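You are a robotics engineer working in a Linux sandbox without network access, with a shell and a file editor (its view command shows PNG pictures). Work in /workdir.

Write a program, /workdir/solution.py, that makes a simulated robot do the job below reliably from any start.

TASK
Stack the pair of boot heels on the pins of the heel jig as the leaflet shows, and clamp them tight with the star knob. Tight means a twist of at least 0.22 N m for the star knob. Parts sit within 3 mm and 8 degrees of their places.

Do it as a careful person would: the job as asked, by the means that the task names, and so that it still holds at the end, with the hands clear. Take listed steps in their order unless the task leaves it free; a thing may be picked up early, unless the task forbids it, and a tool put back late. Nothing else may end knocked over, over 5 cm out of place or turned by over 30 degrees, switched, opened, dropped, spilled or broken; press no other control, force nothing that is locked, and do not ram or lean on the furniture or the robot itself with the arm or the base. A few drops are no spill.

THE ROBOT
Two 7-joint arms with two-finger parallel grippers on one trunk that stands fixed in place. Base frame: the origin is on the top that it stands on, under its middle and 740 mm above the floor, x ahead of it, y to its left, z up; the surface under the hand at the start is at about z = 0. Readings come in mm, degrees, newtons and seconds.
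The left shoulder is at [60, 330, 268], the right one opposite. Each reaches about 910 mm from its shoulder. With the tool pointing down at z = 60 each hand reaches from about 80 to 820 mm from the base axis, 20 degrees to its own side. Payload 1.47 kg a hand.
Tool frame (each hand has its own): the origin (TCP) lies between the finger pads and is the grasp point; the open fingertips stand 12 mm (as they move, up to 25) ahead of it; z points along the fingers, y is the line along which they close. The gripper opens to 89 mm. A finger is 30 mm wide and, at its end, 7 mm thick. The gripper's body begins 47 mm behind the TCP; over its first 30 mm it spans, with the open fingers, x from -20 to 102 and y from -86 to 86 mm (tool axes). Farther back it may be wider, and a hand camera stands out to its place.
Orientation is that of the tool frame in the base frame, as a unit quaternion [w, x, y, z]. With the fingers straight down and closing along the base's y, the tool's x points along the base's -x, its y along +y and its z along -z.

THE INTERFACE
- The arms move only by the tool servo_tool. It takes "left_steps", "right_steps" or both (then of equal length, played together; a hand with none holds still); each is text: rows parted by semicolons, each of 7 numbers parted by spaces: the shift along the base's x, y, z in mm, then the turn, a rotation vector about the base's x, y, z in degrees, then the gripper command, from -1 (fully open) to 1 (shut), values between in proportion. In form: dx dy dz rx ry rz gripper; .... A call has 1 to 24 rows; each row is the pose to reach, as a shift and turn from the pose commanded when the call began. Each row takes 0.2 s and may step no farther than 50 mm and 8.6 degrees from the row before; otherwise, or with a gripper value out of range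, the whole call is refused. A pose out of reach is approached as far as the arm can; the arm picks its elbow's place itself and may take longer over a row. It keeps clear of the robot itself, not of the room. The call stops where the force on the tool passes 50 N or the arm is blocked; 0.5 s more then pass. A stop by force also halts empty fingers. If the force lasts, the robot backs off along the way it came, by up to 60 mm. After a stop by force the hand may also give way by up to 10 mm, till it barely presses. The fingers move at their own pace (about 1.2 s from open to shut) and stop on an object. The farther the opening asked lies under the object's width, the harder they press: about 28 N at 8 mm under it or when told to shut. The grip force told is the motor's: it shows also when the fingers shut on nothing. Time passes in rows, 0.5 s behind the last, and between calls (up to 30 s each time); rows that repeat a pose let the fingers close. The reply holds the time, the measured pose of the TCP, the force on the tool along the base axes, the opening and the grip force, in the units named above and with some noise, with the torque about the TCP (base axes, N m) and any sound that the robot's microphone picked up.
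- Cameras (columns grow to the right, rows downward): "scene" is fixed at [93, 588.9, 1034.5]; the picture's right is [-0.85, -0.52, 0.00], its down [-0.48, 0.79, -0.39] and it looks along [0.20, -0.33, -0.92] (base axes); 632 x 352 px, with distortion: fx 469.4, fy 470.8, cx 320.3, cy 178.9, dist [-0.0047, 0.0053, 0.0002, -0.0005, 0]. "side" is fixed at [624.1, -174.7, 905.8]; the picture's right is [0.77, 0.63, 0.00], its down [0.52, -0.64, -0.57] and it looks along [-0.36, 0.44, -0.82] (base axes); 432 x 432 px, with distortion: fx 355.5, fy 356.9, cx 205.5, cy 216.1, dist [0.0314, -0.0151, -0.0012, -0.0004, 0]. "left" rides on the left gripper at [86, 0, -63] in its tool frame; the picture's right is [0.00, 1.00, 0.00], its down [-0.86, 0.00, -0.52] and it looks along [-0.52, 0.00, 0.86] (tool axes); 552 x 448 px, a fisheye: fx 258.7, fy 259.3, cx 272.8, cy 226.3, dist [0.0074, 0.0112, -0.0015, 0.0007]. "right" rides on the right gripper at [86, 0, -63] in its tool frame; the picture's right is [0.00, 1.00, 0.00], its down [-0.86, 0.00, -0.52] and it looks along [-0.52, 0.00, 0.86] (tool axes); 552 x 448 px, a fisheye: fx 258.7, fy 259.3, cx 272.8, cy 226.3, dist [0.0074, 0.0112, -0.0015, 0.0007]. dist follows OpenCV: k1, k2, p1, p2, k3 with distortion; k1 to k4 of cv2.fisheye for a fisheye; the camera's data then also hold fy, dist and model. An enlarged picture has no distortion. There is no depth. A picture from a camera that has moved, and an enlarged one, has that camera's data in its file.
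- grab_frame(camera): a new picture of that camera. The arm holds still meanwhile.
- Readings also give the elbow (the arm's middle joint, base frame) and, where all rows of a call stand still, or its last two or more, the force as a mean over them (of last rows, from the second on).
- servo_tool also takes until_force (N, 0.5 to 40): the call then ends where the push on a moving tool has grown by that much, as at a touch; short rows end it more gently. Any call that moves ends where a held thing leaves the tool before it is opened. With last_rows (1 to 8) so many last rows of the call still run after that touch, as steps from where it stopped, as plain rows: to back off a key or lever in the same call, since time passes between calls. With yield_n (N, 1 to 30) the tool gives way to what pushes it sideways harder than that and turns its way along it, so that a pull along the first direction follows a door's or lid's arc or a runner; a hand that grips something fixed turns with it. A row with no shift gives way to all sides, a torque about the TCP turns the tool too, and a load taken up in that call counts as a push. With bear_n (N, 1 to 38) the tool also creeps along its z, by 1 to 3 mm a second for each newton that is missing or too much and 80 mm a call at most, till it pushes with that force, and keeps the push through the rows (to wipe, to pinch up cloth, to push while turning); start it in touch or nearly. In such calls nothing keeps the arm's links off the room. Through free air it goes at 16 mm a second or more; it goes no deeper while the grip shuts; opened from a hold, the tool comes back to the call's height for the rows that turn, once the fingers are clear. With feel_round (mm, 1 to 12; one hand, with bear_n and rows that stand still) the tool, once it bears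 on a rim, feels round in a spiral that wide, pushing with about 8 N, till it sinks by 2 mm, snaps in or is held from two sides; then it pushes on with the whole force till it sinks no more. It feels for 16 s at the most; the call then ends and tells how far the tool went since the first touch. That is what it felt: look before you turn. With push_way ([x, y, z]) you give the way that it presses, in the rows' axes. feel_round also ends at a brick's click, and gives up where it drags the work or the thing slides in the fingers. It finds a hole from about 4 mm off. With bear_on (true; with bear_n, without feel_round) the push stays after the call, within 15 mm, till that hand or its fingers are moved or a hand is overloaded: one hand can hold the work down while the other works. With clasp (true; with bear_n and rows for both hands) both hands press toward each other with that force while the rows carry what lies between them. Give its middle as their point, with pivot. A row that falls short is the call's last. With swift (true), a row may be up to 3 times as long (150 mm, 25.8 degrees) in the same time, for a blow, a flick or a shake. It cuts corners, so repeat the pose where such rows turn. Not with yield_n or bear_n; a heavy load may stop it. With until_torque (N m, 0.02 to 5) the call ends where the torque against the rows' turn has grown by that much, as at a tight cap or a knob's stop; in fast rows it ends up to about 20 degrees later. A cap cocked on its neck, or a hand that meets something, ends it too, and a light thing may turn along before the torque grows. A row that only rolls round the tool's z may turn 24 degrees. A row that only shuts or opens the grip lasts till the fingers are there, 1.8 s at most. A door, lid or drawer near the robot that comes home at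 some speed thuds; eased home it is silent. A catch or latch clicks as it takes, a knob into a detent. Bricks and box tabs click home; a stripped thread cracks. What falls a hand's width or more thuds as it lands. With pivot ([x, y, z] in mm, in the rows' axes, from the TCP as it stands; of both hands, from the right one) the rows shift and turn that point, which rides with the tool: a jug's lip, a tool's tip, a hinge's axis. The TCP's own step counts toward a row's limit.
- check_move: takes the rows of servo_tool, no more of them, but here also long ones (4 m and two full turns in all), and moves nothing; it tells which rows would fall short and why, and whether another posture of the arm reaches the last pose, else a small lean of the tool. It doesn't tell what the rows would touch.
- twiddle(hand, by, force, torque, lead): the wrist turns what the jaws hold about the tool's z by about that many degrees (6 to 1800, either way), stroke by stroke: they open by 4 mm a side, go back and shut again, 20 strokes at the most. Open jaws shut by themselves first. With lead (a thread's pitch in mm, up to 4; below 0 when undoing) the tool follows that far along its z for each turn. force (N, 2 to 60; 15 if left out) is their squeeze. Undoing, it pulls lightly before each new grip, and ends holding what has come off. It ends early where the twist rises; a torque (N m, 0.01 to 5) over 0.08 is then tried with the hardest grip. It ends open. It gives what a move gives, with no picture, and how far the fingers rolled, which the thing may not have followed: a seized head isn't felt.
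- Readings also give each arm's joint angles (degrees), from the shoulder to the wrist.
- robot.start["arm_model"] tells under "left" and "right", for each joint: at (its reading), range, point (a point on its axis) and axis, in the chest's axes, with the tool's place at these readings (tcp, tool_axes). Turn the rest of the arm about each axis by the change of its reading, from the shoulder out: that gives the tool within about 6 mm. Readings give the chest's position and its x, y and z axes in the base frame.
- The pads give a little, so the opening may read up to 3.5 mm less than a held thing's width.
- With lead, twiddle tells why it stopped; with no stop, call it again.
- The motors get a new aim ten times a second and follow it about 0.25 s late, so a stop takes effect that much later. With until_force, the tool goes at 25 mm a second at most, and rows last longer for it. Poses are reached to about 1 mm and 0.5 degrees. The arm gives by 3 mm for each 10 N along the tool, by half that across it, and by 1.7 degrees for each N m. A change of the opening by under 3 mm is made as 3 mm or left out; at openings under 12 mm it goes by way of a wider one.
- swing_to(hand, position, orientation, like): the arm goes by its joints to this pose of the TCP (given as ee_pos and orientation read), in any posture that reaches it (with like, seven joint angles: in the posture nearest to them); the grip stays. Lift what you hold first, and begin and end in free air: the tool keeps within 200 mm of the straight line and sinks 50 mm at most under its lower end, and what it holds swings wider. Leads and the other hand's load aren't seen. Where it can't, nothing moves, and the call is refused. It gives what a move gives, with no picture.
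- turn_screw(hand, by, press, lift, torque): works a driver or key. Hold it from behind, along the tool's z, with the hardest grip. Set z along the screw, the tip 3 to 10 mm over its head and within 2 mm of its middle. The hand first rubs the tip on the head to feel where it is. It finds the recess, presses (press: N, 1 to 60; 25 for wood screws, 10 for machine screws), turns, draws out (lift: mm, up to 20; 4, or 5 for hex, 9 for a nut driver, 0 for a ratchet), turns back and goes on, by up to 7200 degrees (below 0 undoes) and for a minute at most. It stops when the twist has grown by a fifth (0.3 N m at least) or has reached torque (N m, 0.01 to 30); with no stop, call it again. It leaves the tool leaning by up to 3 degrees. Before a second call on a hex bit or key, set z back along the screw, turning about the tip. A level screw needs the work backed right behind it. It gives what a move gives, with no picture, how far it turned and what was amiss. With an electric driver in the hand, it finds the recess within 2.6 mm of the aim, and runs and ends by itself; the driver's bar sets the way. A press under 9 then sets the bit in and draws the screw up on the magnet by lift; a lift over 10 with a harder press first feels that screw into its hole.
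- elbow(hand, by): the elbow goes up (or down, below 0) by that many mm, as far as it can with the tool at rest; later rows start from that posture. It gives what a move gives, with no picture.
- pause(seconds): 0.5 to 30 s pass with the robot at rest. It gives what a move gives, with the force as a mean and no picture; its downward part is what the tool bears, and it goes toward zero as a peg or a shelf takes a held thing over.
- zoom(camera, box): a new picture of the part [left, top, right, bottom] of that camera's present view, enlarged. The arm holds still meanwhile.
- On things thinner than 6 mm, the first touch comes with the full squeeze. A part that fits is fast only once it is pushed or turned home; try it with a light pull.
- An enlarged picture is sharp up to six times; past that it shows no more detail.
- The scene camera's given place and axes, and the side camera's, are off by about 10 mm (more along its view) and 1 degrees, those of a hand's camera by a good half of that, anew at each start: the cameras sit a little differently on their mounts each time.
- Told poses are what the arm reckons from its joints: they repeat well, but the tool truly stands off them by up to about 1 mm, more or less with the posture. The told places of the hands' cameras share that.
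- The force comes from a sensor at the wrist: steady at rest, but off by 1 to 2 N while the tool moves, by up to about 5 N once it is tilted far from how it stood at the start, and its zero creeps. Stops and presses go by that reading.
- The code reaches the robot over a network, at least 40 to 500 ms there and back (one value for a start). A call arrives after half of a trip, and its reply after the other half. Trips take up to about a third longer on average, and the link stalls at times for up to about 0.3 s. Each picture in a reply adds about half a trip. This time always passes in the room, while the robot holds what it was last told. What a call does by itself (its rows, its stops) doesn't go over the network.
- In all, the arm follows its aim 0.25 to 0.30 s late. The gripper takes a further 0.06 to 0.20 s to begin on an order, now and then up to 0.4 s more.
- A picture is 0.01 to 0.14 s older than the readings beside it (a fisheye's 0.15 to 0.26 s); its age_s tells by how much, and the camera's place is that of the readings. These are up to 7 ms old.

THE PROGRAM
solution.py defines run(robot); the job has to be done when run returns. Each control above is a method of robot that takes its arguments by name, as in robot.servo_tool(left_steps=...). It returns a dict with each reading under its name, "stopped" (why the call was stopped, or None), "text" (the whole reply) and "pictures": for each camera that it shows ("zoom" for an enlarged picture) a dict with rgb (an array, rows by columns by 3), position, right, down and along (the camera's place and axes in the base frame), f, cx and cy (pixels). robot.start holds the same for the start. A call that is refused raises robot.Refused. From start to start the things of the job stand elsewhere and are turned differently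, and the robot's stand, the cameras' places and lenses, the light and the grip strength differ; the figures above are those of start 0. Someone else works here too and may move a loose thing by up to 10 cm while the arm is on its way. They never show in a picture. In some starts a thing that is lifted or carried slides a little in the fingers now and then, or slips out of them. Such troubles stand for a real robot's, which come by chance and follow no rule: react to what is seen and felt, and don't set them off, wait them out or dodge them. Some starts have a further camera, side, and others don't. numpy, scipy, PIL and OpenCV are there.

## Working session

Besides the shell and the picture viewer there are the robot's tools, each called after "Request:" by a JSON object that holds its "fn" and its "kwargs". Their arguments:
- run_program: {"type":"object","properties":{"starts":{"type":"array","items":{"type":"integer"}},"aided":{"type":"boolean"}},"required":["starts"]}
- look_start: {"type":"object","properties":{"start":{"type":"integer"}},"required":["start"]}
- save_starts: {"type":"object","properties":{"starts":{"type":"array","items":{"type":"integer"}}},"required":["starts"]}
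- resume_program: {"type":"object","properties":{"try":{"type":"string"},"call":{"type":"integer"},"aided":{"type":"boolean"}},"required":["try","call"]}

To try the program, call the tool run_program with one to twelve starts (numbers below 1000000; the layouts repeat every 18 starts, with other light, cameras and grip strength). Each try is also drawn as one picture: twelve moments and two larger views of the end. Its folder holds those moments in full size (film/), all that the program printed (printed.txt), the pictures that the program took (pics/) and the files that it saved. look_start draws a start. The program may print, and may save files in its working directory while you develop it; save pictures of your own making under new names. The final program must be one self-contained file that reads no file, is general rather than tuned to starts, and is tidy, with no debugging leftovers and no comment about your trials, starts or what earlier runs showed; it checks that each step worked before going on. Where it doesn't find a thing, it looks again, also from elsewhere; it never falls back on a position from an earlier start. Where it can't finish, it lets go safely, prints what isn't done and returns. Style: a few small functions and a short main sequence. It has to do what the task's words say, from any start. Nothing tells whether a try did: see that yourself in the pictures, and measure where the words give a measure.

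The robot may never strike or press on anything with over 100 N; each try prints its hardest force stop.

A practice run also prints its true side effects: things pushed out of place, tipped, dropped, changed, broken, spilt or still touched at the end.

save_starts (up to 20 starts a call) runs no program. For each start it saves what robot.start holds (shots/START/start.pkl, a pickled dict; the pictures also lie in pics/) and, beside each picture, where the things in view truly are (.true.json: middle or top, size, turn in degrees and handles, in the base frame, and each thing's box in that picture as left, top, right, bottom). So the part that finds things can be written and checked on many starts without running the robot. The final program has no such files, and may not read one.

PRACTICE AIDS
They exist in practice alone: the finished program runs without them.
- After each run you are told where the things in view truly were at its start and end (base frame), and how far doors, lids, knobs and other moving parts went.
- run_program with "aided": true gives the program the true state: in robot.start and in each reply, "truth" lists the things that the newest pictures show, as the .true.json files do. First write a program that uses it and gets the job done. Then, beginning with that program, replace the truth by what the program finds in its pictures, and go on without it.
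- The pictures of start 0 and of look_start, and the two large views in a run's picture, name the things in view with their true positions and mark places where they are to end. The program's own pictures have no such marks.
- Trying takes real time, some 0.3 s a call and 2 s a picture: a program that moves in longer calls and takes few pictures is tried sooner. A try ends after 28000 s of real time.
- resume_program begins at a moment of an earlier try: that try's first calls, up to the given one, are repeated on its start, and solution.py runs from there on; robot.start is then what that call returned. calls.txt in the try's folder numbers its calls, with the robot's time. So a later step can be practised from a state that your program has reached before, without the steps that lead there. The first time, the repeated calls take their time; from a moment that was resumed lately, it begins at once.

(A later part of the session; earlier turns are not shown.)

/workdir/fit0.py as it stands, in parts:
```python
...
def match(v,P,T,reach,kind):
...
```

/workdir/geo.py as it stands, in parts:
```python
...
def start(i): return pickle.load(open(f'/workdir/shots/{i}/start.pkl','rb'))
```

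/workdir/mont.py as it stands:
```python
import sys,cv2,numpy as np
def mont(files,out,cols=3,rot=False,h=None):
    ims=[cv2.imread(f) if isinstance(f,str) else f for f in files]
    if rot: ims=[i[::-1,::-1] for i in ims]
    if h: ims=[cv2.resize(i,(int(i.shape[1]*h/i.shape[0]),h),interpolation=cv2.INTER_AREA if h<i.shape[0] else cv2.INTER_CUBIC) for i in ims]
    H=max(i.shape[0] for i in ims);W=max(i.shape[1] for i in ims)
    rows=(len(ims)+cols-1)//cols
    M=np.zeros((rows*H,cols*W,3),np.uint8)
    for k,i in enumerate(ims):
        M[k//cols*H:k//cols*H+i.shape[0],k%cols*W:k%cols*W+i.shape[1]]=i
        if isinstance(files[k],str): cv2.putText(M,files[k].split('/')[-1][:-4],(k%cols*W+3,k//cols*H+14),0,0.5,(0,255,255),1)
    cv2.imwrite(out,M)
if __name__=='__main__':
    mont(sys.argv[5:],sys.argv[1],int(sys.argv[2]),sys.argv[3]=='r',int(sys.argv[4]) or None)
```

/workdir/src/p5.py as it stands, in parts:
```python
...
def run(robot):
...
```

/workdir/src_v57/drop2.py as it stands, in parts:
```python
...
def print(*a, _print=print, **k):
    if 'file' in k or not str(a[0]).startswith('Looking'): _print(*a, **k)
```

Request:
{"fn": "run_program", "kwargs": {"starts": [120,121,122,123,124,125,126,127,128,129,130,131]}}

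```text
start 120: the program ran to its end; ended at 735 s after 418 calls; force stops 0; side effects: none; picture: runs/057_start120/film.png
truly, at the start (base frame, mm): rubber top piece middle [367.0, 276.0, 25.0], turned -90.0 degrees; rubber top piece middle [258.0, -274.0, 25.0], turned -92.0 degrees; dark leather lift middle [280.0, 179.0, 24.0], turned -84.0 degrees; dark leather lift middle [265.0, -182.0, 24.0], turned -95.0 degrees; pale leather lift middle [275.0, 270.0, 24.0], turned -87.0 degrees; pale leather lift middle [349.0, -281.0, 24.0], turned -95.0 degrees; fibre seat lift middle [372.0, 184.0, 24.0], turned -87.0 degrees; fibre seat lift middle [356.0, -190.0, 24.0], turned -98.0 degrees; press plate middle [421.0, 25.0, 18.0], turned -86.0 degrees; brass spacer middle [535.0, -247.0, 5.0], turned -167.0 degrees; star knob middle [475.0, -322.0, 14.0], turned -144.0 degrees; lift board middle [323.0, 227.0, 11.0], turned -87.0 degrees; heel leaflet middle [596.0, 37.0, 133.0], turned -93.0 degrees; wooden block middle [421.0, 25.0, 7.0], turned -86.0 degrees; lift board middle [307.0, -232.0, 11.0], turned -95.0 degrees
truly, at the end (base frame, mm): rubber top piece middle [319.0, 33.0, 16.0], turned -90.0 degrees; rubber top piece middle [319.0, -53.0, 15.0], turned -90.0 degrees; dark leather lift middle [319.0, 33.0, 22.0], turned -90.0 degrees; dark leather lift middle [319.0, -53.0, 22.0], turned -90.0 degrees; pale leather lift middle [319.0, 33.0, 28.0], turned -90.0 degrees; pale leather lift middle [318.0, -53.0, 28.0], turned -90.0 degrees; fibre seat lift middle [318.0, 33.0, 34.0], turned -90.0 degrees; fibre seat lift middle [318.0, -53.0, 34.0], turned -90.0 degrees; press plate middle [319.0, -9.0, 41.0], turned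 -90.0 degrees; brass spacer middle [317.0, -10.0, 50.0], turned 104.0 degrees; star knob middle [318.0, -10.0, 68.0], turned -9.0 degrees
Looking again: the star knob is not where it was seen.
Both heels are stacked and clamped tight.

start 121: the program ran to its end; ended at 884 s after 429 calls; force stops 0; side effects: none; picture: runs/057_start121/film.png
truly, at the start (base frame, mm): rubber top piece middle [313.0, 333.0, 25.0], turned -91.0 degrees; rubber top piece middle [220.0, -257.0, 25.0], turned -84.0 degrees; dark leather lift middle [224.0, 238.0, 24.0], turned -85.0 degrees; dark leather lift middle [215.0, -165.0, 24.0], turned -87.0 degrees; pale leather lift middle [221.0, 330.0, 24.0], turned -88.0 degrees; pale leather lift middle [312.0, -253.0, 24.0], turned -87.0 degrees; fibre seat lift middle [316.0, 242.0, 24.0], turned -88.0 degrees; fibre seat lift middle [307.0, -161.0, 24.0], turned -90.0 degrees; press plate middle [373.0, 78.0, 18.0], turned -95.0 degrees; brass spacer middle [194.0, -64.0, 5.0], turned 50.0 degrees; star knob middle [384.0, -48.0, 14.0], turned -56.0 degrees; heel leaflet middle [575.0, 9.0, 133.0], turned -87.0 degrees; wooden block middle [373.0, 78.0, 7.0], turned -95.0 degrees; lift board middle [268.0, 286.0, 11.0], turned -88.0 degrees; lift board middle [263.0, -209.0, 11.0], turned -87.0 degrees
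truly, at the end (base frame, mm): rubber top piece middle [269.0, 83.0, 16.0], turned -91.0 degrees; rubber top piece middle [269.0, -3.0, 15.0], turned -90.0 degrees; dark leather lift middle [269.0, 83.0, 22.0], turned -90.0 degrees; dark leather lift middle [269.0, -3.0, 22.0], turned -90.0 degrees; pale leather lift middle [268.0, 83.0, 28.0], turned -90.0 degrees; pale leather lift middle [268.0, -3.0, 28.0], turned -90.0 degrees; fibre seat lift middle [268.0, 83.0, 34.0], turned -90.0 degrees; fibre seat lift middle [268.0, -3.0, 34.0], turned -90.0 degrees; press plate middle [267.0, 41.0, 41.0], turned -90.0 degrees; brass spacer middle [268.0, 41.0, 50.0], turned 90.0 degrees; star knob middle [268.0, 40.0, 68.0], turned -8.0 degrees
Looking again: the star knob is not where it was seen.
Both heels are stacked and clamped tight.

start 122: the program ran to its end; ended at 693 s after 388 calls; force stops 0; side effects: none; picture: runs/057_start122/film.png
truly, at the start (base frame, mm): rubber top piece middle [207.0, 210.0, 25.0], turned -79.0 degrees; rubber top piece middle [249.0, -340.0, 25.0], turned -88.0 degrees; dark leather lift middle [140.0, 98.0, 24.0], turned -73.0 degrees; dark leather lift middle [251.0, -248.0, 24.0], turned -91.0 degrees; pale leather lift middle [118.0, 187.0, 24.0], turned -76.0 degrees; pale leather lift middle [340.0, -342.0, 24.0], turned -91.0 degrees; fibre seat lift middle [229.0, 120.0, 24.0], turned -76.0 degrees; fibre seat lift middle [342.0, -250.0, 24.0], turned -94.0 degrees; press plate middle [367.0, -29.0, 18.0], turned -89.0 degrees; brass spacer middle [92.0, -52.0, 5.0], turned -138.0 degrees; star knob middle [369.0, -148.0, 14.0], turned 14.0 degrees; heel leaflet middle [579.0, -90.0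, 133.0], turned -88.0 degrees; wooden block middle [367.0, -29.0, 7.0], turned -89.0 degrees; lift board middle [173.0, 154.0, 11.0], turned -76.0 degrees; lift board middle [295.0, -295.0, 11.0], turned -91.0 degrees
truly, at the end (base frame, mm): rubber top piece middle [269.0, -17.0, 16.0], turned -90.0 degrees; rubber top piece middle [269.0, -103.0, 15.0], turned -90.0 degrees; dark leather lift middle [269.0, -17.0, 22.0], turned -90.0 degrees; dark leather lift middle [269.0, -103.0, 22.0], turned -90.0 degrees; pale leather lift middle [268.0, -17.0, 28.0], turned -90.0 degrees; pale leather lift middle [269.0, -103.0, 28.0], turned -91.0 degrees; fibre seat lift middle [268.0, -17.0, 34.0], turned -89.0 degrees; fibre seat lift middle [269.0, -103.0, 34.0], turned -90.0 degrees; press plate middle [269.0, -60.0, 41.0], turned -90.0 degrees; brass spacer middle [269.0, -60.0, 50.0], turned -146.0 degrees; star knob middle [268.0, -60.0, 68.0], turned -67.0 degrees
Both heels are stacked and clamped tight.

start 123: the program ran to its end; ended at 696 s after 393 calls; force stops 0; side effects: none; picture: runs/057_start123/film.png
truly, at the start (base frame, mm): rubber top piece middle [324.0, 294.0, 25.0], turned -104.0 degrees; rubber top piece middle [291.0, -278.0, 25.0], turned -94.0 degrees; dark leather lift middle [216.0, 221.0, 24.0], turned -98.0 degrees; dark leather lift middle [303.0, -187.0, 24.0], turned -97.0 degrees; pale leather lift middle [234.0, 311.0, 24.0], turned -101.0 degrees; pale leather lift middle [382.0, -290.0, 24.0], turned -97.0 degrees; fibre seat lift middle [306.0, 204.0, 24.0], turned -101.0 degrees; fibre seat lift middle [393.0, -199.0, 24.0], turned -100.0 degrees; press plate middle [446.0, -39.0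, 18.0], turned -110.0 degrees; brass spacer middle [420.0, 191.0, 5.0], turned 64.0 degrees; star knob middle [209.0, 46.0, 14.0], turned -140.0 degrees; heel leaflet middle [618.0, 14.0, 133.0], turned -87.0 degrees; wooden block middle [446.0, -39.0, 7.0], turned -110.0 degrees; lift board middle [270.0, 258.0, 11.0], turned -101.0 degrees; lift board middle [342.0, -239.0, 11.0], turned -97.0 degrees
truly, at the end (base frame, mm): rubber top piece middle [319.0, 33.0, 16.0], turned -90.0 degrees; rubber top piece middle [319.0, -53.0, 15.0], turned -90.0 degrees; dark leather lift middle [319.0, 33.0, 22.0], turned -90.0 degrees; dark leather lift middle [319.0, -53.0, 22.0], turned -90.0 degrees; pale leather lift middle [318.0, 33.0, 28.0], turned -90.0 degrees; pale leather lift middle [318.0, -54.0, 28.0], turned -90.0 degrees; fibre seat lift middle [318.0, 33.0, 34.0], turned -90.0 degrees; fibre seat lift middle [318.0, -53.0, 34.0], turned -90.0 degrees; press plate middle [317.0, -10.0, 41.0], turned -90.0 degrees; brass spacer middle [318.0, -10.0, 50.0], turned -13.0 degrees; star knob middle [318.0, -10.0, 68.0], turned 174.0 degrees
Both heels are stacked and clamped tight.

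start 124: the program ran to its end; ended at 710 s after 373 calls; force stops 0; side effects: none; picture: runs/057_start124/film.png
truly, at the start (base frame, mm): rubber top piece middle [313.0, 256.0, 25.0], turned -122.0 degrees; rubber top piece middle [249.0, -305.0, 25.0], turned -77.0 degrees; dark leather lift middle [188.0, 220.0, 24.0], turned -116.0 degrees; dark leather lift middle [233.0, -214.0, 24.0], turned -80.0 degrees; pale leather lift middle [232.0, 300.0, 24.0], turned -119.0 degrees; pale leather lift middle [339.0, -289.0, 24.0], turned -80.0 degrees; fibre seat lift middle [269.0, 176.0, 24.0], turned -119.0 degrees; fibre seat lift middle [323.0, -198.0, 24.0], turned -83.0 degrees; press plate middle [442.0, 108.0, 18.0], turned -96.0 degrees; brass spacer middle [242.0, -103.0, 5.0], turned 71.0 degrees; star knob middle [438.0, -132.0, 14.0], turned 14.0 degrees; heel leaflet middle [618.0, -29.0, 133.0], turned -93.0 degrees; wooden block middle [442.0, 108.0, 7.0], turned -96.0 degrees; lift board middle [250.0, 238.0, 11.0], turned -119.0 degrees
truly, at the end (base frame, mm): rubber top piece middle [319.0, 33.0, 16.0], turned -90.0 degrees; rubber top piece middle [319.0, -53.0, 15.0], turned -90.0 degrees; dark leather lift middle [319.0, 33.0, 22.0], turned -90.0 degrees; dark leather lift middle [319.0, -53.0, 22.0], turned -90.0 degrees; pale leather lift middle [318.0, 33.0, 28.0], turned -90.0 degrees; pale leather lift middle [318.0, -53.0, 28.0], turned -90.0 degrees; fibre seat lift middle [318.0, 33.0, 34.0], turned -90.0 degrees; fibre seat lift middle [318.0, -53.0, 34.0], turned -90.0 degrees; press plate middle [318.0, -10.0, 41.0], turned -90.0 degrees; brass spacer middle [319.0, -11.0, 50.0], turned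 115.0 degrees; star knob middle [318.0, -10.0, 68.0], turned -127.0 degrees
Both heels are stacked and clamped tight.

start 125: the program ran to its end; ended at 730 s after 390 calls; force stops 0; side effects: none; picture: runs/057_start125/film.png
truly, at the start (base frame, mm): rubber top piece middle [290.0, 264.0, 25.0], turned -82.0 degrees; rubber top piece middle [262.0, -305.0, 25.0], turned -78.0 degrees; dark leather lift middle [217.0, 156.0, 24.0], turned -76.0 degrees; dark leather lift middle [248.0, -214.0, 24.0], turned -81.0 degrees; pale leather lift middle [199.0, 246.0, 24.0], turned -79.0 degrees; pale leather lift middle [353.0, -291.0, 24.0], turned -81.0 degrees; fibre seat lift middle [306.0, 173.0, 24.0], turned -79.0 degrees; fibre seat lift middle [339.0, -200.0, 24.0], turned -84.0 degrees; press plate middle [438.0, 4.0, 18.0], turned -110.0 degrees; brass spacer middle [140.0, -84.0, 5.0], turned 8.0 degrees; star knob middle [465.0, -134.0, 14.0], turned 45.0 degrees; heel leaflet middle [626.0, -29.0, 133.0], turned -91.0 degrees; lift board middle [252.0, 210.0, 11.0], turned -79.0 degrees; wooden block middle [438.0, 4.0, 7.0], turned -110.0 degrees; lift board middle [300.0, -252.0, 11.0], turned -81.0 degrees
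truly, at the end (base frame, mm): rubber top piece middle [318.0, 33.0, 15.0], turned -90.0 degrees; rubber top piece middle [319.0, -53.0, 16.0], turned -90.0 degrees; dark leather lift middle [319.0, 33.0, 22.0], turned -90.0 degrees; dark leather lift middle [319.0, -53.0, 22.0], turned -90.0 degrees; pale leather lift middle [318.0, 33.0, 28.0], turned -90.0 degrees; pale leather lift middle [318.0, -53.0, 28.0], turned -90.0 degrees; fibre seat lift middle [318.0, 33.0, 34.0], turned -90.0 degrees; fibre seat lift middle [318.0, -53.0, 34.0], turned -89.0 degrees; press plate middle [318.0, -9.0, 41.0], turned -91.0 degrees; brass spacer middle [318.0, -10.0, 50.0], turned 19.0 degrees; star knob middle [318.0, -10.0, 69.0], turned 48.0 degrees
Both heels are stacked and clamped tight.

start 126: the program ran to its end; ended at 840 s after 480 calls; force stops 0; side effects: none; picture: runs/057_start126/film.png
truly, at the start (base frame, mm): rubber top piece middle [264.0, 489.0, 25.0], turned -75.0 degrees; rubber top piece middle [166.0, -65.0, 25.0], turned -96.0 degrees; dark leather lift middle [206.0, 372.0, 24.0], turned -69.0 degrees; dark leather lift middle [181.0, 26.0, 24.0], turned -99.0 degrees; pale leather lift middle [176.0, 460.0, 24.0], turned -72.0 degrees; pale leather lift middle [257.0, -80.0, 24.0], turned -99.0 degrees; fibre seat lift middle [292.0, 401.0, 24.0], turned -72.0 degrees; fibre seat lift middle [271.0, 11.0, 24.0], turned -102.0 degrees; press plate middle [428.0, 125.0, 18.0], turned -120.0 degrees; brass spacer middle [487.0, -88.0, 5.0], turned 70.0 degrees; star knob middle [423.0, 280.0, 14.0], turned -68.0 degrees; wooden block middle [428.0, 125.0, 7.0], turned -120.0 degrees; heel leaflet middle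 [621.0, 245.0, 133.0], turned -91.0 degrees; die spring middle [421.0, -202.0, 31.0], turned 90.0 degrees; lift board middle [234.0, 431.0, 11.0], turned -72.0 degrees; nylon collar middle [365.0, -202.0, 14.0], turned 90.0 degrees
truly, at the end (base frame, mm): rubber top piece middle [319.0, 233.0, 16.0], turned -90.0 degrees; rubber top piece middle [318.0, 147.0, 15.0], turned -90.0 degrees; dark leather lift middle [319.0, 233.0, 22.0], turned -90.0 degrees; dark leather lift middle [319.0, 147.0, 22.0], turned -90.0 degrees; pale leather lift middle [318.0, 233.0, 28.0], turned -90.0 degrees; pale leather lift middle [318.0, 147.0, 28.0], turned -90.0 degrees; fibre seat lift middle [318.0, 233.0, 34.0], turned -90.0 degrees; fibre seat lift middle [318.0, 147.0, 34.0], turned -90.0 degrees; press plate middle [318.0, 190.0, 41.0], turned -90.0 degrees; brass spacer middle [318.0, 190.0, 50.0], turned -44.0 degrees; star knob middle [318.0, 190.0, 68.0], turned -123.0 degrees
Looking again: the right arm stopped: stopped in row 4 (right hand): the held thing left the tool; the commanded pose is now the measured one.
Looking again: the star knob is not where it was seen.
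Both heels are stacked and clamped tight.

start 127: the program ran to its end; ended at 754 s after 404 calls; force stops 0; side effects: none; picture: runs/057_start127/film.png
truly, at the start (base frame, mm): rubber top piece middle [272.0, 580.0, 25.0], turned -105.0 degrees; rubber top piece middle [251.0, 19.0, 25.0], turned -79.0 degrees; dark leather lift middle [162.0, 509.0, 24.0], turned -99.0 degrees; dark leather lift middle [238.0, 110.0, 24.0], turned -82.0 degrees; pale leather lift middle [181.0, 599.0, 24.0], turned -102.0 degrees; pale leather lift middle [342.0, 32.0, 24.0], turned -82.0 degrees; fibre seat lift middle [252.0, 490.0, 24.0], turned -102.0 degrees; fibre seat lift middle [328.0, 123.0, 24.0], turned -85.0 degrees; press plate middle [394.0, 430.0, 18.0], turned -69.0 degrees; brass spacer middle [224.0, 394.0, 5.0], turned 86.0 degrees; star knob middle [547.0, 51.0, 14.0], turned 177.0 degrees; die spring middle [421.0, -102.0, 31.0], turned 90.0 degrees; lift board middle [289.0, 71.0, 11.0], turned -82.0 degrees; hook punch middle [315.0, -102.0, 31.0], turned 90.0 degrees; nylon collar middle [365.0, -102.0, 14.0], turned 90.0 degrees; die spring middle [421.0, -162.0, 31.0], turned 90.0 degrees
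truly, at the end (base frame, mm): rubber top piece middle [319.0, 333.0, 16.0], turned -90.0 degrees; rubber top piece middle [319.0, 247.0, 15.0], turned -90.0 degrees; dark leather lift middle [319.0, 333.0, 22.0], turned -90.0 degrees; dark leather lift middle [319.0, 247.0, 22.0], turned -90.0 degrees; pale leather lift middle [318.0, 333.0, 28.0], turned -90.0 degrees; pale leather lift middle [318.0, 247.0, 28.0], turned -90.0 degrees; fibre seat lift middle [318.0, 333.0, 34.0], turned -89.0 degrees; fibre seat lift middle [318.0, 247.0, 34.0], turned -90.0 degrees; press plate middle [318.0, 289.0, 41.0], turned -90.0 degrees; brass spacer middle [319.0, 289.0, 50.0], turned 66.0 degrees; star knob middle [318.0, 290.0, 68.0], turned -8.0 degrees
Both heels are stacked and clamped tight.

start 128: the program ran to its end; ended at 727 s after 396 calls; force stops 0; side effects: none; picture: runs/057_start128/film.png
truly, at the start (base frame, mm): rubber top piece middle [263.0, 203.0, 25.0], turned -102.0 degrees; rubber top piece middle [260.0, -331.0, 25.0], turned -82.0 degrees; dark leather lift middle [158.0, 127.0, 24.0], turned -96.0 degrees; dark leather lift middle [251.0, -239.0, 24.0], turned -85.0 degrees; pale leather lift middle [171.0, 217.0, 24.0], turned -99.0 degrees; pale leather lift middle [351.0, -323.0, 24.0], turned -85.0 degrees; fibre seat lift middle [248.0, 112.0, 24.0], turned -99.0 degrees; fibre seat lift middle [343.0, -231.0, 24.0], turned -88.0 degrees; press plate middle [381.0, 13.0, 18.0], turned -68.0 degrees; brass spacer middle [116.0, -107.0, 5.0], turned -160.0 degrees; star knob middle [136.0, -26.0, 14.0], turned -125.0 degrees; heel leaflet middle [574.0, -60.0, 133.0], turned -88.0 degrees; wooden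 block middle [381.0, 13.0, 7.0], turned -68.0 degrees; lift board middle [210.0, 165.0, 11.0], turned -99.0 degrees; lift board middle [301.0, -281.0, 11.0], turned -85.0 degrees
truly, at the end (base frame, mm): rubber top piece middle [269.0, -17.0, 16.0], turned -90.0 degrees; rubber top piece middle [269.0, -103.0, 15.0], turned -90.0 degrees; dark leather lift middle [269.0, -17.0, 22.0], turned -90.0 degrees; dark leather lift middle [269.0, -103.0, 22.0], turned -90.0 degrees; pale leather lift middle [269.0, -17.0, 28.0], turned -90.0 degrees; pale leather lift middle [268.0, -103.0, 28.0], turned -90.0 degrees; fibre seat lift middle [268.0, -17.0, 34.0], turned -90.0 degrees; fibre seat lift middle [268.0, -103.0, 34.0], turned -89.0 degrees; press plate middle [269.0, -59.0, 41.0], turned -90.0 degrees; brass spacer middle [268.0, -60.0, 50.0], turned 81.0 degrees; star knob middle [268.0, -60.0, 68.0], turned -152.0 degrees
Both heels are stacked and clamped tight.

start 129: the program ran to its end; ended at 727 s after 404 calls; force stops 0; side effects: none; picture: runs/057_start129/film.png
truly, at the start (base frame, mm): rubber top piece middle [340.0, 322.0, 25.0], turned -71.0 degrees; rubber top piece middle [196.0, -300.0, 25.0], turned -89.0 degrees; dark leather lift middle [289.0, 203.0, 24.0], turned -65.0 degrees; dark leather lift middle [200.0, -208.0, 24.0], turned -92.0 degrees; pale leather lift middle [254.0, 288.0, 24.0], turned -68.0 degrees; pale leather lift middle [288.0, -304.0, 24.0], turned -92.0 degrees; fibre seat lift middle [374.0, 236.0, 24.0], turned -68.0 degrees; fibre seat lift middle [291.0, -212.0, 24.0], turned -95.0 degrees; press plate middle [421.0, 41.0, 18.0], turned -86.0 degrees; brass spacer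 middle [434.0, -108.0, 5.0], turned 105.0 degrees; star knob middle [386.0, -171.0, 14.0], turned 179.0 degrees; heel leaflet middle [581.0, 39.0, 133.0], turned -88.0 degrees; wooden block middle [421.0, 41.0, 7.0], turned -86.0 degrees; lift board middle [314.0, 262.0, 11.0], turned -68.0 degrees
truly, at the end (base frame, mm): rubber top piece middle [319.0, 33.0, 16.0], turned -90.0 degrees; rubber top piece middle [319.0, -53.0, 15.0], turned -90.0 degrees; dark leather lift middle [319.0, 33.0, 22.0], turned -90.0 degrees; dark leather lift middle [318.0, -53.0, 22.0], turned -90.0 degrees; pale leather lift middle [318.0, 33.0, 28.0], turned -90.0 degrees; pale leather lift middle [318.0, -53.0, 28.0], turned -90.0 degrees; fibre seat lift middle [318.0, 33.0, 34.0], turned -90.0 degrees; fibre seat lift middle [318.0, -53.0, 34.0], turned -92.0 degrees; press plate middle [317.0, -11.0, 41.0], turned -90.0 degrees; brass spacer middle [318.0, -10.0, 50.0], turned 15.0 degrees; star knob middle [318.0, -10.0, 68.0], turned 112.0 degrees
Both heels are stacked and clamped tight.

start 130: the program ran to its end; ended at 673 s after 391 calls; force stops 0; side effects: none; picture: runs/057_start130/film.png
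truly, at the start (base frame, mm): rubber top piece middle [326.0, 260.0, 25.0], turned -101.0 degrees; rubber top piece middle [256.0, -321.0, 25.0], turned -96.0 degrees; dark leather lift middle [221.0, 182.0, 24.0], turned -95.0 degrees; dark leather lift middle [269.0, -230.0, 24.0], turned -99.0 degrees; pale leather lift middle [234.0, 273.0, 24.0], turned -98.0 degrees; pale leather lift middle [346.0, -335.0, 24.0], turned -99.0 degrees; fibre seat lift middle [312.0, 169.0, 24.0], turned -98.0 degrees; fibre seat lift middle [360.0, -244.0, 24.0], turned -102.0 degrees; press plate middle [387.0, -35.0, 18.0], turned -88.0 degrees; brass spacer middle [164.0, -178.0, 5.0], turned -57.0 degrees; star knob middle [117.0, 58.0, 14.0], turned 27.0 degrees; heel leaflet middle [549.0, -103.0, 133.0], turned -90.0 degrees; wooden block middle [387.0, -35.0, 7.0], turned -88.0 degrees; lift board middle [273.0, 221.0, 11.0], turned -98.0 degrees
truly, at the end (base frame, mm): rubber top piece middle [268.0, -17.0, 16.0], turned -90.0 degrees; rubber top piece middle [269.0, -103.0, 15.0], turned -90.0 degrees; dark leather lift middle [269.0, -17.0, 22.0], turned -91.0 degrees; dark leather lift middle [269.0, -103.0, 22.0], turned -90.0 degrees; pale leather lift middle [268.0, -17.0, 28.0], turned -89.0 degrees; pale leather lift middle [268.0, -103.0, 28.0], turned -90.0 degrees; fibre seat lift middle [268.0, -17.0, 34.0], turned -89.0 degrees; fibre seat lift middle [268.0, -103.0, 34.0], turned -90.0 degrees; press plate middle [268.0, -60.0, 41.0], turned -90.0 degrees; brass spacer middle [268.0, -60.0, 50.0], turned -44.0 degrees; star knob middle [268.0, -60.0, 68.0], turned -89.0 degrees
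Both heels are stacked and clamped tight.

start 131: the program ran to its end; ended at 755 s after 403 calls; force stops 0; side effects: none; picture: runs/057_start131/film.png
truly, at the start (base frame, mm): rubber top piece middle [303.0, 350.0, 25.0], turned -90.0 degrees; rubber top piece middle [173.0, -207.0, 25.0], turned -82.0 degrees; dark leather lift middle [217.0, 252.0, 24.0], turned -84.0 degrees; dark leather lift middle [164.0, -116.0, 24.0], turned -85.0 degrees; pale leather lift middle [211.0, 344.0, 24.0], turned -87.0 degrees; pale leather lift middle [264.0, -200.0, 24.0], turned -85.0 degrees; fibre seat lift middle [308.0, 258.0, 24.0], turned -87.0 degrees; fibre seat lift middle [256.0, -108.0, 24.0], turned -88.0 degrees; press plate middle [427.0, 119.0, 18.0], turned -112.0 degrees; brass spacer middle [507.0, -156.0, 5.0], turned -145.0 degrees; star knob middle [357.0, -55.0, 14.0], turned 123.0 degrees; wooden block middle [427.0, 119.0, 7.0], turned -112.0 degrees; heel leaflet middle [619.0, 105.0, 133.0], turned -91.0 degrees; lift board middle [259.0, 301.0, 11.0], turned -87.0 degrees; lift board middle [214.0, -158.0, 11.0], turned -85.0 degrees
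truly, at the end (base frame, mm): rubber top piece middle [319.0, 133.0, 16.0], turned -90.0 degrees; rubber top piece middle [319.0, 47.0, 15.0], turned -91.0 degrees; dark leather lift middle [319.0, 133.0, 22.0], turned -90.0 degrees; dark leather lift middle [319.0, 47.0, 22.0], turned -91.0 degrees; pale leather lift middle [318.0, 133.0, 28.0], turned -90.0 degrees; pale leather lift middle [318.0, 47.0, 28.0], turned -90.0 degrees; fibre seat lift middle [318.0, 133.0, 34.0], turned -89.0 degrees; fibre seat lift middle [318.0, 47.0, 34.0], turned -90.0 degrees; press plate middle [318.0, 90.0, 41.0], turned -90.0 degrees; brass spacer middle [319.0, 90.0, 50.0], turned 105.0 degrees; star knob middle [318.0, 90.0, 68.0], turned 113.0 degrees
Both heels are stacked and clamped tight.
```

```bash
cd /workdir && python - <<'EOF'
import re, os, subprocess
short={'servo_tool':'s','pause':'p','zoom':'Z','grab_frame':'G','swing_to':'w','check_move':'c','twiddle':'T'}
files=[]
for s in (120,121,126):
    d=f'runs/057_start{s}'
    L=[l.split() for l in open(d+'/calls.txt') if re.match(r'\d+ ',l)]
    t=''.join(short.get(l[3],'?') for l in L)
    print(s, [ (len(re.findall('c+',t[:m.start()]))) for m in re.finditer(r'(s*ws*G){5,}',t)])
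    pics=sorted((p for p in os.listdir(d+'/pics') if p.endswith('.png') and not p.startswith('000')), key=lambda p:int(p.split('_')[0]))
    kinds=''.join('Z' if 'zoom' in p else 'G' for p in pics)
    for m in list(re.finditer('G+',kinds))[1:]:
        files += [d+'/pics/'+pics[k] for k in (m.start()-3, m.start()-1, m.end())]
print(files)
subprocess.run(['python','mont.py','/tmp/m.png','6',str(len(files)),'240',*files])
EOF
```

```text
120 [0, 11]
121 [0, 11]
126 [0, 9, 12]
['runs/057_start120/pics/376_zoom.png', 'runs/057_start120/pics/386_zoom.png', 'runs/057_start120/pics/412_zoom.png', 'runs/057_start121/pics/391_zoom.png', 'runs/057_start121/pics/402_zoom.png', 'runs/057_start121/pics/429_zoom.png', 'runs/057_start126/pics/088_zoom.png', 'runs/057_start126/pics/095_zoom.png', 'runs/057_start126/pics/108_zoom.png', 'runs/057_start126/pics/352_zoom.png', 'runs/057_start126/pics/365_zoom.png', 'runs/057_start126/pics/387_zoom.png', 'runs/057_start126/pics/446_zoom.png', 'runs/057_start126/pics/456_zoom.png', 'runs/057_start126/pics/480_zoom.png']
```

View /tmp/m.png

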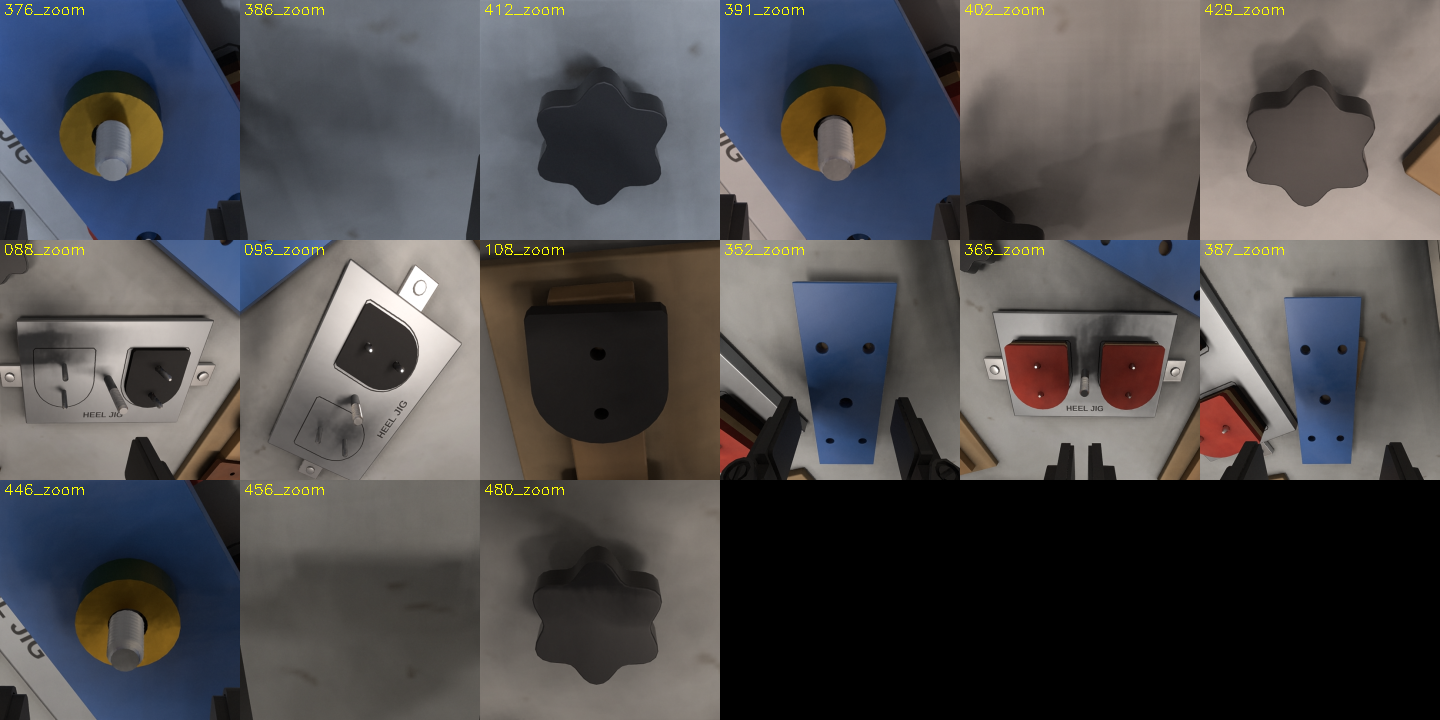

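View /workdir/runs/057_start126/film.png

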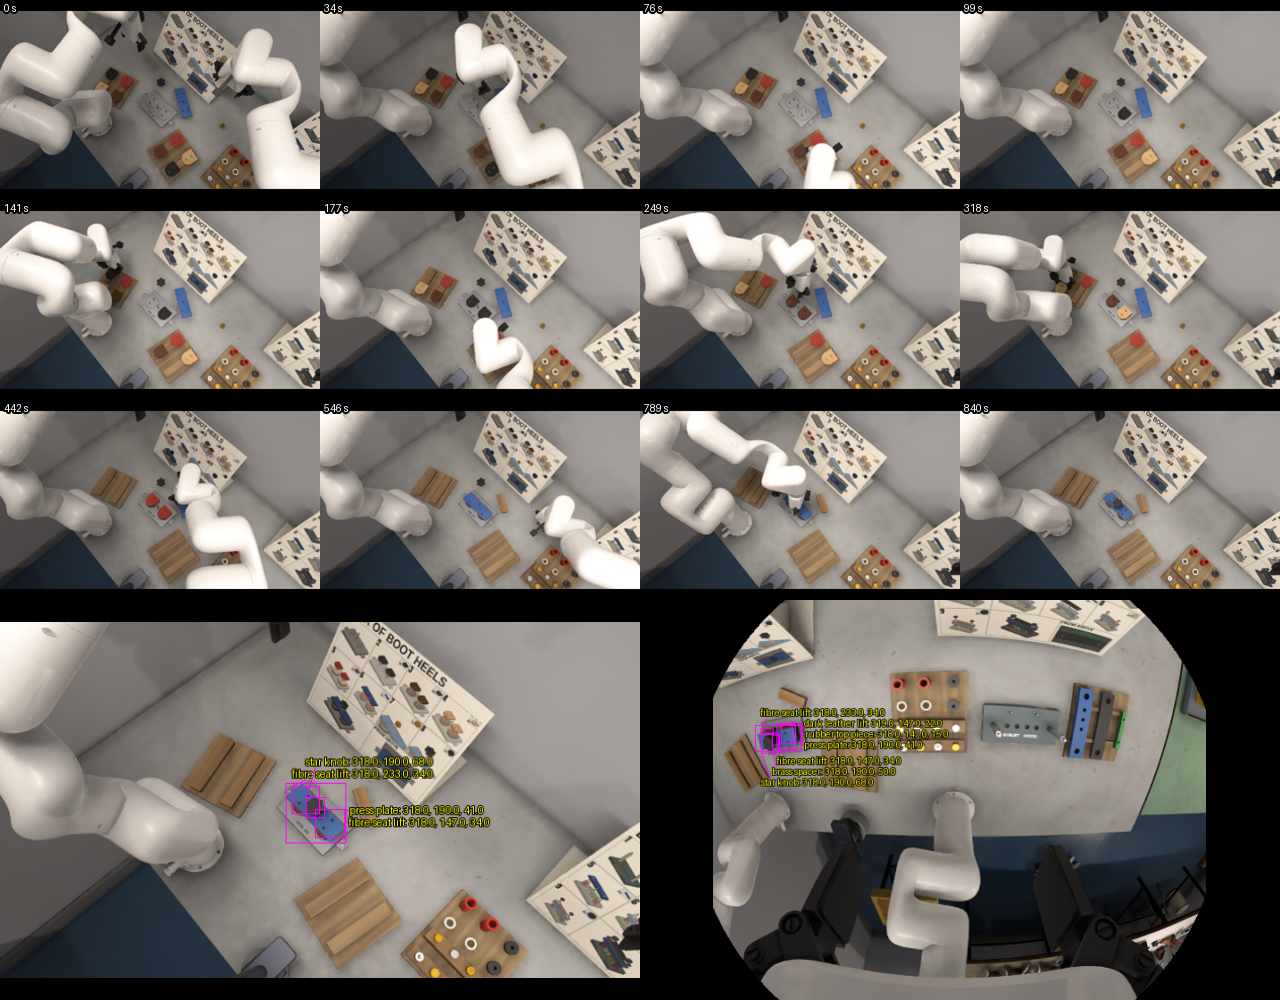

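Request:
{"fn": "run_program", "kwargs": {"starts": [132,133,134,135,136,137]}}

```text
start 132: the program ran to its end; ended at 875 s after 540 calls; force stops 0; side effects: none; picture: runs/058_start132/film.png
truly, at the start (base frame, mm): rubber top piece middle [241.0, 232.0, 25.0], turned -89.0 degrees; rubber top piece middle [191.0, -315.0, 25.0], turned -102.0 degrees; dark leather lift middle [156.0, 134.0, 24.0], turned -83.0 degrees; dark leather lift middle [214.0, -226.0, 24.0], turned -105.0 degrees; pale leather lift middle [149.0, 226.0, 24.0], turned -86.0 degrees; pale leather lift middle [280.0, -338.0, 24.0], turned -105.0 degrees; fibre seat lift middle [247.0, 141.0, 24.0], turned -86.0 degrees; fibre seat lift middle [303.0, -249.0, 24.0], turned -108.0 degrees; press plate middle [370.0, 2.0, 18.0], turned -64.0 degrees; brass spacer middle [418.0, -119.0, 5.0], turned -42.0 degrees; star knob middle [407.0, -199.0, 14.0], turned 15.0 degrees; heel leaflet middle [569.0, -96.0, 133.0], turned -91.0 degrees; wooden block middle [370.0, 2.0, 7.0], turned -64.0 degrees; lift board middle [198.0, 183.0, 11.0], turned -86.0 degrees; lift board middle [247.0, -282.0, 11.0], turned -105.0 degrees
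truly, at the end (base frame, mm): rubber top piece middle [269.0, -17.0, 16.0], turned -90.0 degrees; rubber top piece middle [269.0, -103.0, 15.0], turned -90.0 degrees; dark leather lift middle [269.0, -17.0, 22.0], turned -90.0 degrees; dark leather lift middle [269.0, -103.0, 22.0], turned -90.0 degrees; pale leather lift middle [268.0, -17.0, 28.0], turned -90.0 degrees; pale leather lift middle [268.0, -103.0, 28.0], turned -90.0 degrees; fibre seat lift middle [268.0, -17.0, 34.0], turned -90.0 degrees; fibre seat lift middle [268.0, -103.0, 34.0], turned -90.0 degrees; press plate middle [268.0, -60.0, 41.0], turned -89.0 degrees; brass spacer middle [268.0, -60.0, 50.0], turned -164.0 degrees; star knob middle [268.0, -60.0, 68.0], turned -128.0 degrees
Looking again: the pale leather lift does not show between the fingers.
Looking again: the pale leather lift does not show between the fingers.
Looking again: the pale leather lift does not show between the fingers.
Both heels are stacked and clamped tight.

start 133: the program ran to its end; ended at 739 s after 415 calls; force stops 0; side effects: none; picture: runs/058_start133/film.png
truly, at the start (base frame, mm): rubber top piece middle [274.0, 412.0, 25.0], turned -80.0 degrees; rubber top piece middle [351.0, -187.0, 25.0], turned -63.0 degrees; dark leather lift middle [205.0, 301.0, 24.0], turned -74.0 degrees; dark leather lift middle [313.0, -104.0, 24.0], turned -66.0 degrees; pale leather lift middle [184.0, 391.0, 24.0], turned -77.0 degrees; pale leather lift middle [434.0, -150.0, 24.0], turned -66.0 degrees; fibre seat lift middle [294.0, 322.0, 24.0], turned -77.0 degrees; fibre seat lift middle [396.0, -66.0, 24.0], turned -69.0 degrees; press plate middle [430.0, 147.0, 18.0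], turned -81.0 degrees; brass spacer middle [187.0, -22.0, 5.0], turned 9.0 degrees; star knob middle [443.0, 312.0, 14.0], turned -156.0 degrees; heel leaflet middle [616.0, 104.0, 133.0], turned -92.0 degrees; lift board middle [373.0, -127.0, 11.0], turned -66.0 degrees; lift board middle [239.0, 356.0, 11.0], turned -77.0 degrees; die spring middle [421.0, -302.0, 31.0], turned 90.0 degrees; hook punch middle [315.0, -302.0, 31.0], turned 90.0 degrees
truly, at the end (base frame, mm): rubber top piece middle [319.0, 133.0, 16.0], turned -90.0 degrees; rubber top piece middle [319.0, 47.0, 15.0], turned -90.0 degrees; dark leather lift middle [319.0, 133.0, 22.0], turned -90.0 degrees; dark leather lift middle [319.0, 48.0, 22.0], turned -90.0 degrees; pale leather lift middle [318.0, 133.0, 28.0], turned -90.0 degrees; pale leather lift middle [318.0, 47.0, 28.0], turned -90.0 degrees; fibre seat lift middle [318.0, 133.0, 34.0], turned -90.0 degrees; fibre seat lift middle [318.0, 47.0, 34.0], turned -90.0 degrees; press plate middle [319.0, 90.0, 41.0], turned -90.0 degrees; brass spacer middle [318.0, 89.0, 50.0], turned -15.0 degrees; star knob middle [318.0, 90.0, 68.0], turned -128.0 degrees
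Both heels are stacked and clamped tight.

start 134: the program ran to its end; ended at 765 s after 420 calls; force stops 0; side effects: none; picture: runs/058_start134/film.png
truly, at the start (base frame, mm): rubber top piece middle [307.0, 219.0, 25.0], turned -95.0 degrees; rubber top piece middle [227.0, -329.0, 25.0], turned -87.0 degrees; dark leather lift middle [212.0, 131.0, 24.0], turned -89.0 degrees; dark leather lift middle [226.0, -237.0, 24.0], turned -90.0 degrees; pale leather lift middle [215.0, 223.0, 24.0], turned -92.0 degrees; pale leather lift middle [319.0, -329.0, 24.0], turned -90.0 degrees; fibre seat lift middle [303.0, 127.0, 24.0], turned -92.0 degrees; fibre seat lift middle [318.0, -237.0, 24.0], turned -93.0 degrees; press plate middle [406.0, -27.0, 18.0], turned -93.0 degrees; brass spacer middle [401.0, -263.0, 5.0], turned 143.0 degrees; star knob middle [142.0, 11.0, 14.0], turned 29.0 degrees; heel leaflet middle [582.0, -60.0, 133.0], turned -90.0 degrees; wooden block middle [406.0, -27.0, 7.0], turned -93.0 degrees; lift board middle [259.0, 175.0, 11.0], turned -92.0 degrees; lift board middle [272.0, -283.0, 11.0], turned -90.0 degrees
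truly, at the end (base frame, mm): rubber top piece middle [268.0, -17.0, 16.0], turned -90.0 degrees; rubber top piece middle [269.0, -103.0, 15.0], turned -90.0 degrees; dark leather lift middle [269.0, -17.0, 22.0], turned -90.0 degrees; dark leather lift middle [269.0, -103.0, 22.0], turned -90.0 degrees; pale leather lift middle [268.0, -17.0, 28.0], turned -90.0 degrees; pale leather lift middle [269.0, -103.0, 28.0], turned -90.0 degrees; fibre seat lift middle [268.0, -17.0, 34.0], turned -90.0 degrees; fibre seat lift middle [268.0, -103.0, 34.0], turned -90.0 degrees; press plate middle [268.0, -60.0, 41.0], turned -90.0 degrees; brass spacer middle [268.0, -60.0, 50.0], turned 45.0 degrees; star knob middle [268.0, -60.0, 68.0], turned 53.0 degrees
Looking again: the star knob is not where it was seen.
Both heels are stacked and clamped tight.

start 135: the program ran to its end; ended at 808 s after 474 calls; force stops 0; side effects: none; picture: runs/058_start135/film.png
truly, at the start (base frame, mm): rubber top piece middle [411.0, 314.0, 25.0], turned -93.0 degrees; rubber top piece middle [232.0, -262.0, 25.0], turned -98.0 degrees; dark leather lift middle [319.0, 222.0, 24.0], turned -87.0 degrees; dark leather lift middle [250.0, -171.0, 24.0], turned -101.0 degrees; pale leather lift middle [319.0, 314.0, 24.0], turned -90.0 degrees; pale leather lift middle [322.0, -279.0, 24.0], turned -101.0 degrees; fibre seat lift middle [410.0, 222.0, 24.0], turned -90.0 degrees; fibre seat lift middle [339.0, -189.0, 24.0], turned -104.0 degrees; press plate middle [416.0, 82.0, 18.0], turned -85.0 degrees; brass spacer middle [90.0, 181.0, 5.0], turned 82.0 degrees; star knob middle [455.0, -52.0, 14.0], turned 68.0 degrees; heel leaflet middle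 [612.0, -63.0, 133.0], turned -93.0 degrees; wooden block middle [416.0, 82.0, 7.0], turned -85.0 degrees; lift board middle [364.0, 268.0, 11.0], turned -90.0 degrees; lift board middle [285.0, -225.0, 11.0], turned -101.0 degrees
truly, at the end (base frame, mm): rubber top piece middle [319.0, 33.0, 16.0], turned -90.0 degrees; rubber top piece middle [319.0, -53.0, 15.0], turned -90.0 degrees; dark leather lift middle [319.0, 33.0, 22.0], turned -90.0 degrees; dark leather lift middle [319.0, -53.0, 22.0], turned -91.0 degrees; pale leather lift middle [318.0, 33.0, 28.0], turned -90.0 degrees; pale leather lift middle [318.0, -53.0, 28.0], turned -90.0 degrees; fibre seat lift middle [318.0, 33.0, 34.0], turned -90.0 degrees; fibre seat lift middle [318.0, -53.0, 34.0], turned -90.0 degrees; press plate middle [319.0, -9.0, 41.0], turned -90.0 degrees; brass spacer middle [317.0, -10.0, 50.0], turned -161.0 degrees; star knob middle [318.0, -10.0, 68.0], turned -129.0 degrees
Looking again: the brass spacer is not where it was seen.
Looking again: the right arm stopped: stopped in row 6 (right hand): the held thing left the tool; the commanded pose is now the measured one.
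Both heels are stacked and clamped tight.

start 136: the program ran to its end; ended at 716 s after 413 calls; force stops 0; side effects: none; picture: runs/058_start136/film.png
truly, at the start (base frame, mm): rubber top piece middle [312.0, 330.0, 25.0], turned -68.0 degrees; rubber top piece middle [350.0, -296.0, 25.0], turned -74.0 degrees; dark leather lift middle [268.0, 208.0, 24.0], turned -62.0 degrees; dark leather lift middle [329.0, -206.0, 24.0], turned -77.0 degrees; pale leather lift middle [229.0, 291.0, 24.0], turned -65.0 degrees; pale leather lift middle [439.0, -275.0, 24.0], turned -77.0 degrees; fibre seat lift middle [351.0, 247.0, 24.0], turned -65.0 degrees; fibre seat lift middle [418.0, -185.0, 24.0], turned -80.0 degrees; press plate middle [436.0, 33.0, 18.0], turned -92.0 degrees; brass spacer middle [496.0, -56.0, 5.0], turned 159.0 degrees; star knob middle [91.0, -201.0, 14.0], turned -58.0 degrees; heel leaflet middle [626.0, -20.0, 133.0], turned -90.0 degrees; wooden block middle [436.0, 33.0, 7.0], turned -92.0 degrees; lift board middle [290.0, 269.0, 11.0], turned -65.0 degrees; lift board middle [383.0, -241.0, 11.0], turned -77.0 degrees
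truly, at the end (base frame, mm): rubber top piece middle [318.0, 33.0, 16.0], turned -90.0 degrees; rubber top piece middle [319.0, -53.0, 15.0], turned -90.0 degrees; dark leather lift middle [319.0, 33.0, 22.0], turned -91.0 degrees; dark leather lift middle [319.0, -53.0, 22.0], turned -90.0 degrees; pale leather lift middle [318.0, 33.0, 28.0], turned -90.0 degrees; pale leather lift middle [318.0, -53.0, 28.0], turned -90.0 degrees; fibre seat lift middle [318.0, 33.0, 34.0], turned -90.0 degrees; fibre seat lift middle [318.0, -53.0, 34.0], turned -90.0 degrees; press plate middle [319.0, -10.0, 41.0], turned -90.0 degrees; brass spacer middle [319.0, -10.0, 50.0], turned 45.0 degrees; star knob middle [318.0, -10.0, 68.0], turned -134.0 degrees
Both heels are stacked and clamped tight.

start 137: the program ran to its end; ended at 707 s after 425 calls; force stops 0; side effects: none; picture: runs/058_start137/film.png
truly, at the start (base frame, mm): rubber top piece middle [460.0, 394.0, 25.0], turned -99.0 degrees; rubber top piece middle [163.0, -102.0, 25.0], turned -116.0 degrees; dark leather lift middle [359.0, 311.0, 24.0], turned -93.0 degrees; dark leather lift middle [208.0, -22.0, 24.0], turned -119.0 degrees; pale leather lift middle [368.0, 403.0, 24.0], turned -96.0 degrees; pale leather lift middle [243.0, -147.0, 24.0], turned -119.0 degrees; fibre seat lift middle [450.0, 302.0, 24.0], turned -96.0 degrees; fibre seat lift middle [288.0, -67.0, 24.0], turned -122.0 degrees; press plate middle [437.0, 154.0, 18.0], turned -96.0 degrees; brass spacer middle [126.0, 201.0, 5.0], turned -66.0 degrees; star knob middle [466.0, -26.0, 14.0], turned -96.0 degrees; wooden block middle [437.0, 154.0, 7.0], turned -96.0 degrees; heel leaflet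 middle [632.0, 90.0, 133.0], turned -90.0 degrees; lift board middle [409.0, 353.0, 11.0], turned -96.0 degrees; lift board middle [225.0, -84.0, 11.0], turned -119.0 degrees
truly, at the end (base frame, mm): rubber top piece middle [319.0, 133.0, 16.0], turned -90.0 degrees; rubber top piece middle [319.0, 47.0, 15.0], turned -90.0 degrees; dark leather lift middle [319.0, 133.0, 22.0], turned -90.0 degrees; dark leather lift middle [319.0, 47.0, 22.0], turned -90.0 degrees; pale leather lift middle [318.0, 133.0, 28.0], turned -90.0 degrees; pale leather lift middle [319.0, 47.0, 28.0], turned -90.0 degrees; fibre seat lift middle [318.0, 133.0, 34.0], turned -91.0 degrees; fibre seat lift middle [318.0, 47.0, 34.0], turned -89.0 degrees; press plate middle [317.0, 90.0, 41.0], turned -90.0 degrees; brass spacer middle [318.0, 89.0, 50.0], turned 44.0 degrees; star knob middle [318.0, 90.0, 68.0], turned 98.0 degrees
Both heels are stacked and clamped tight.
```

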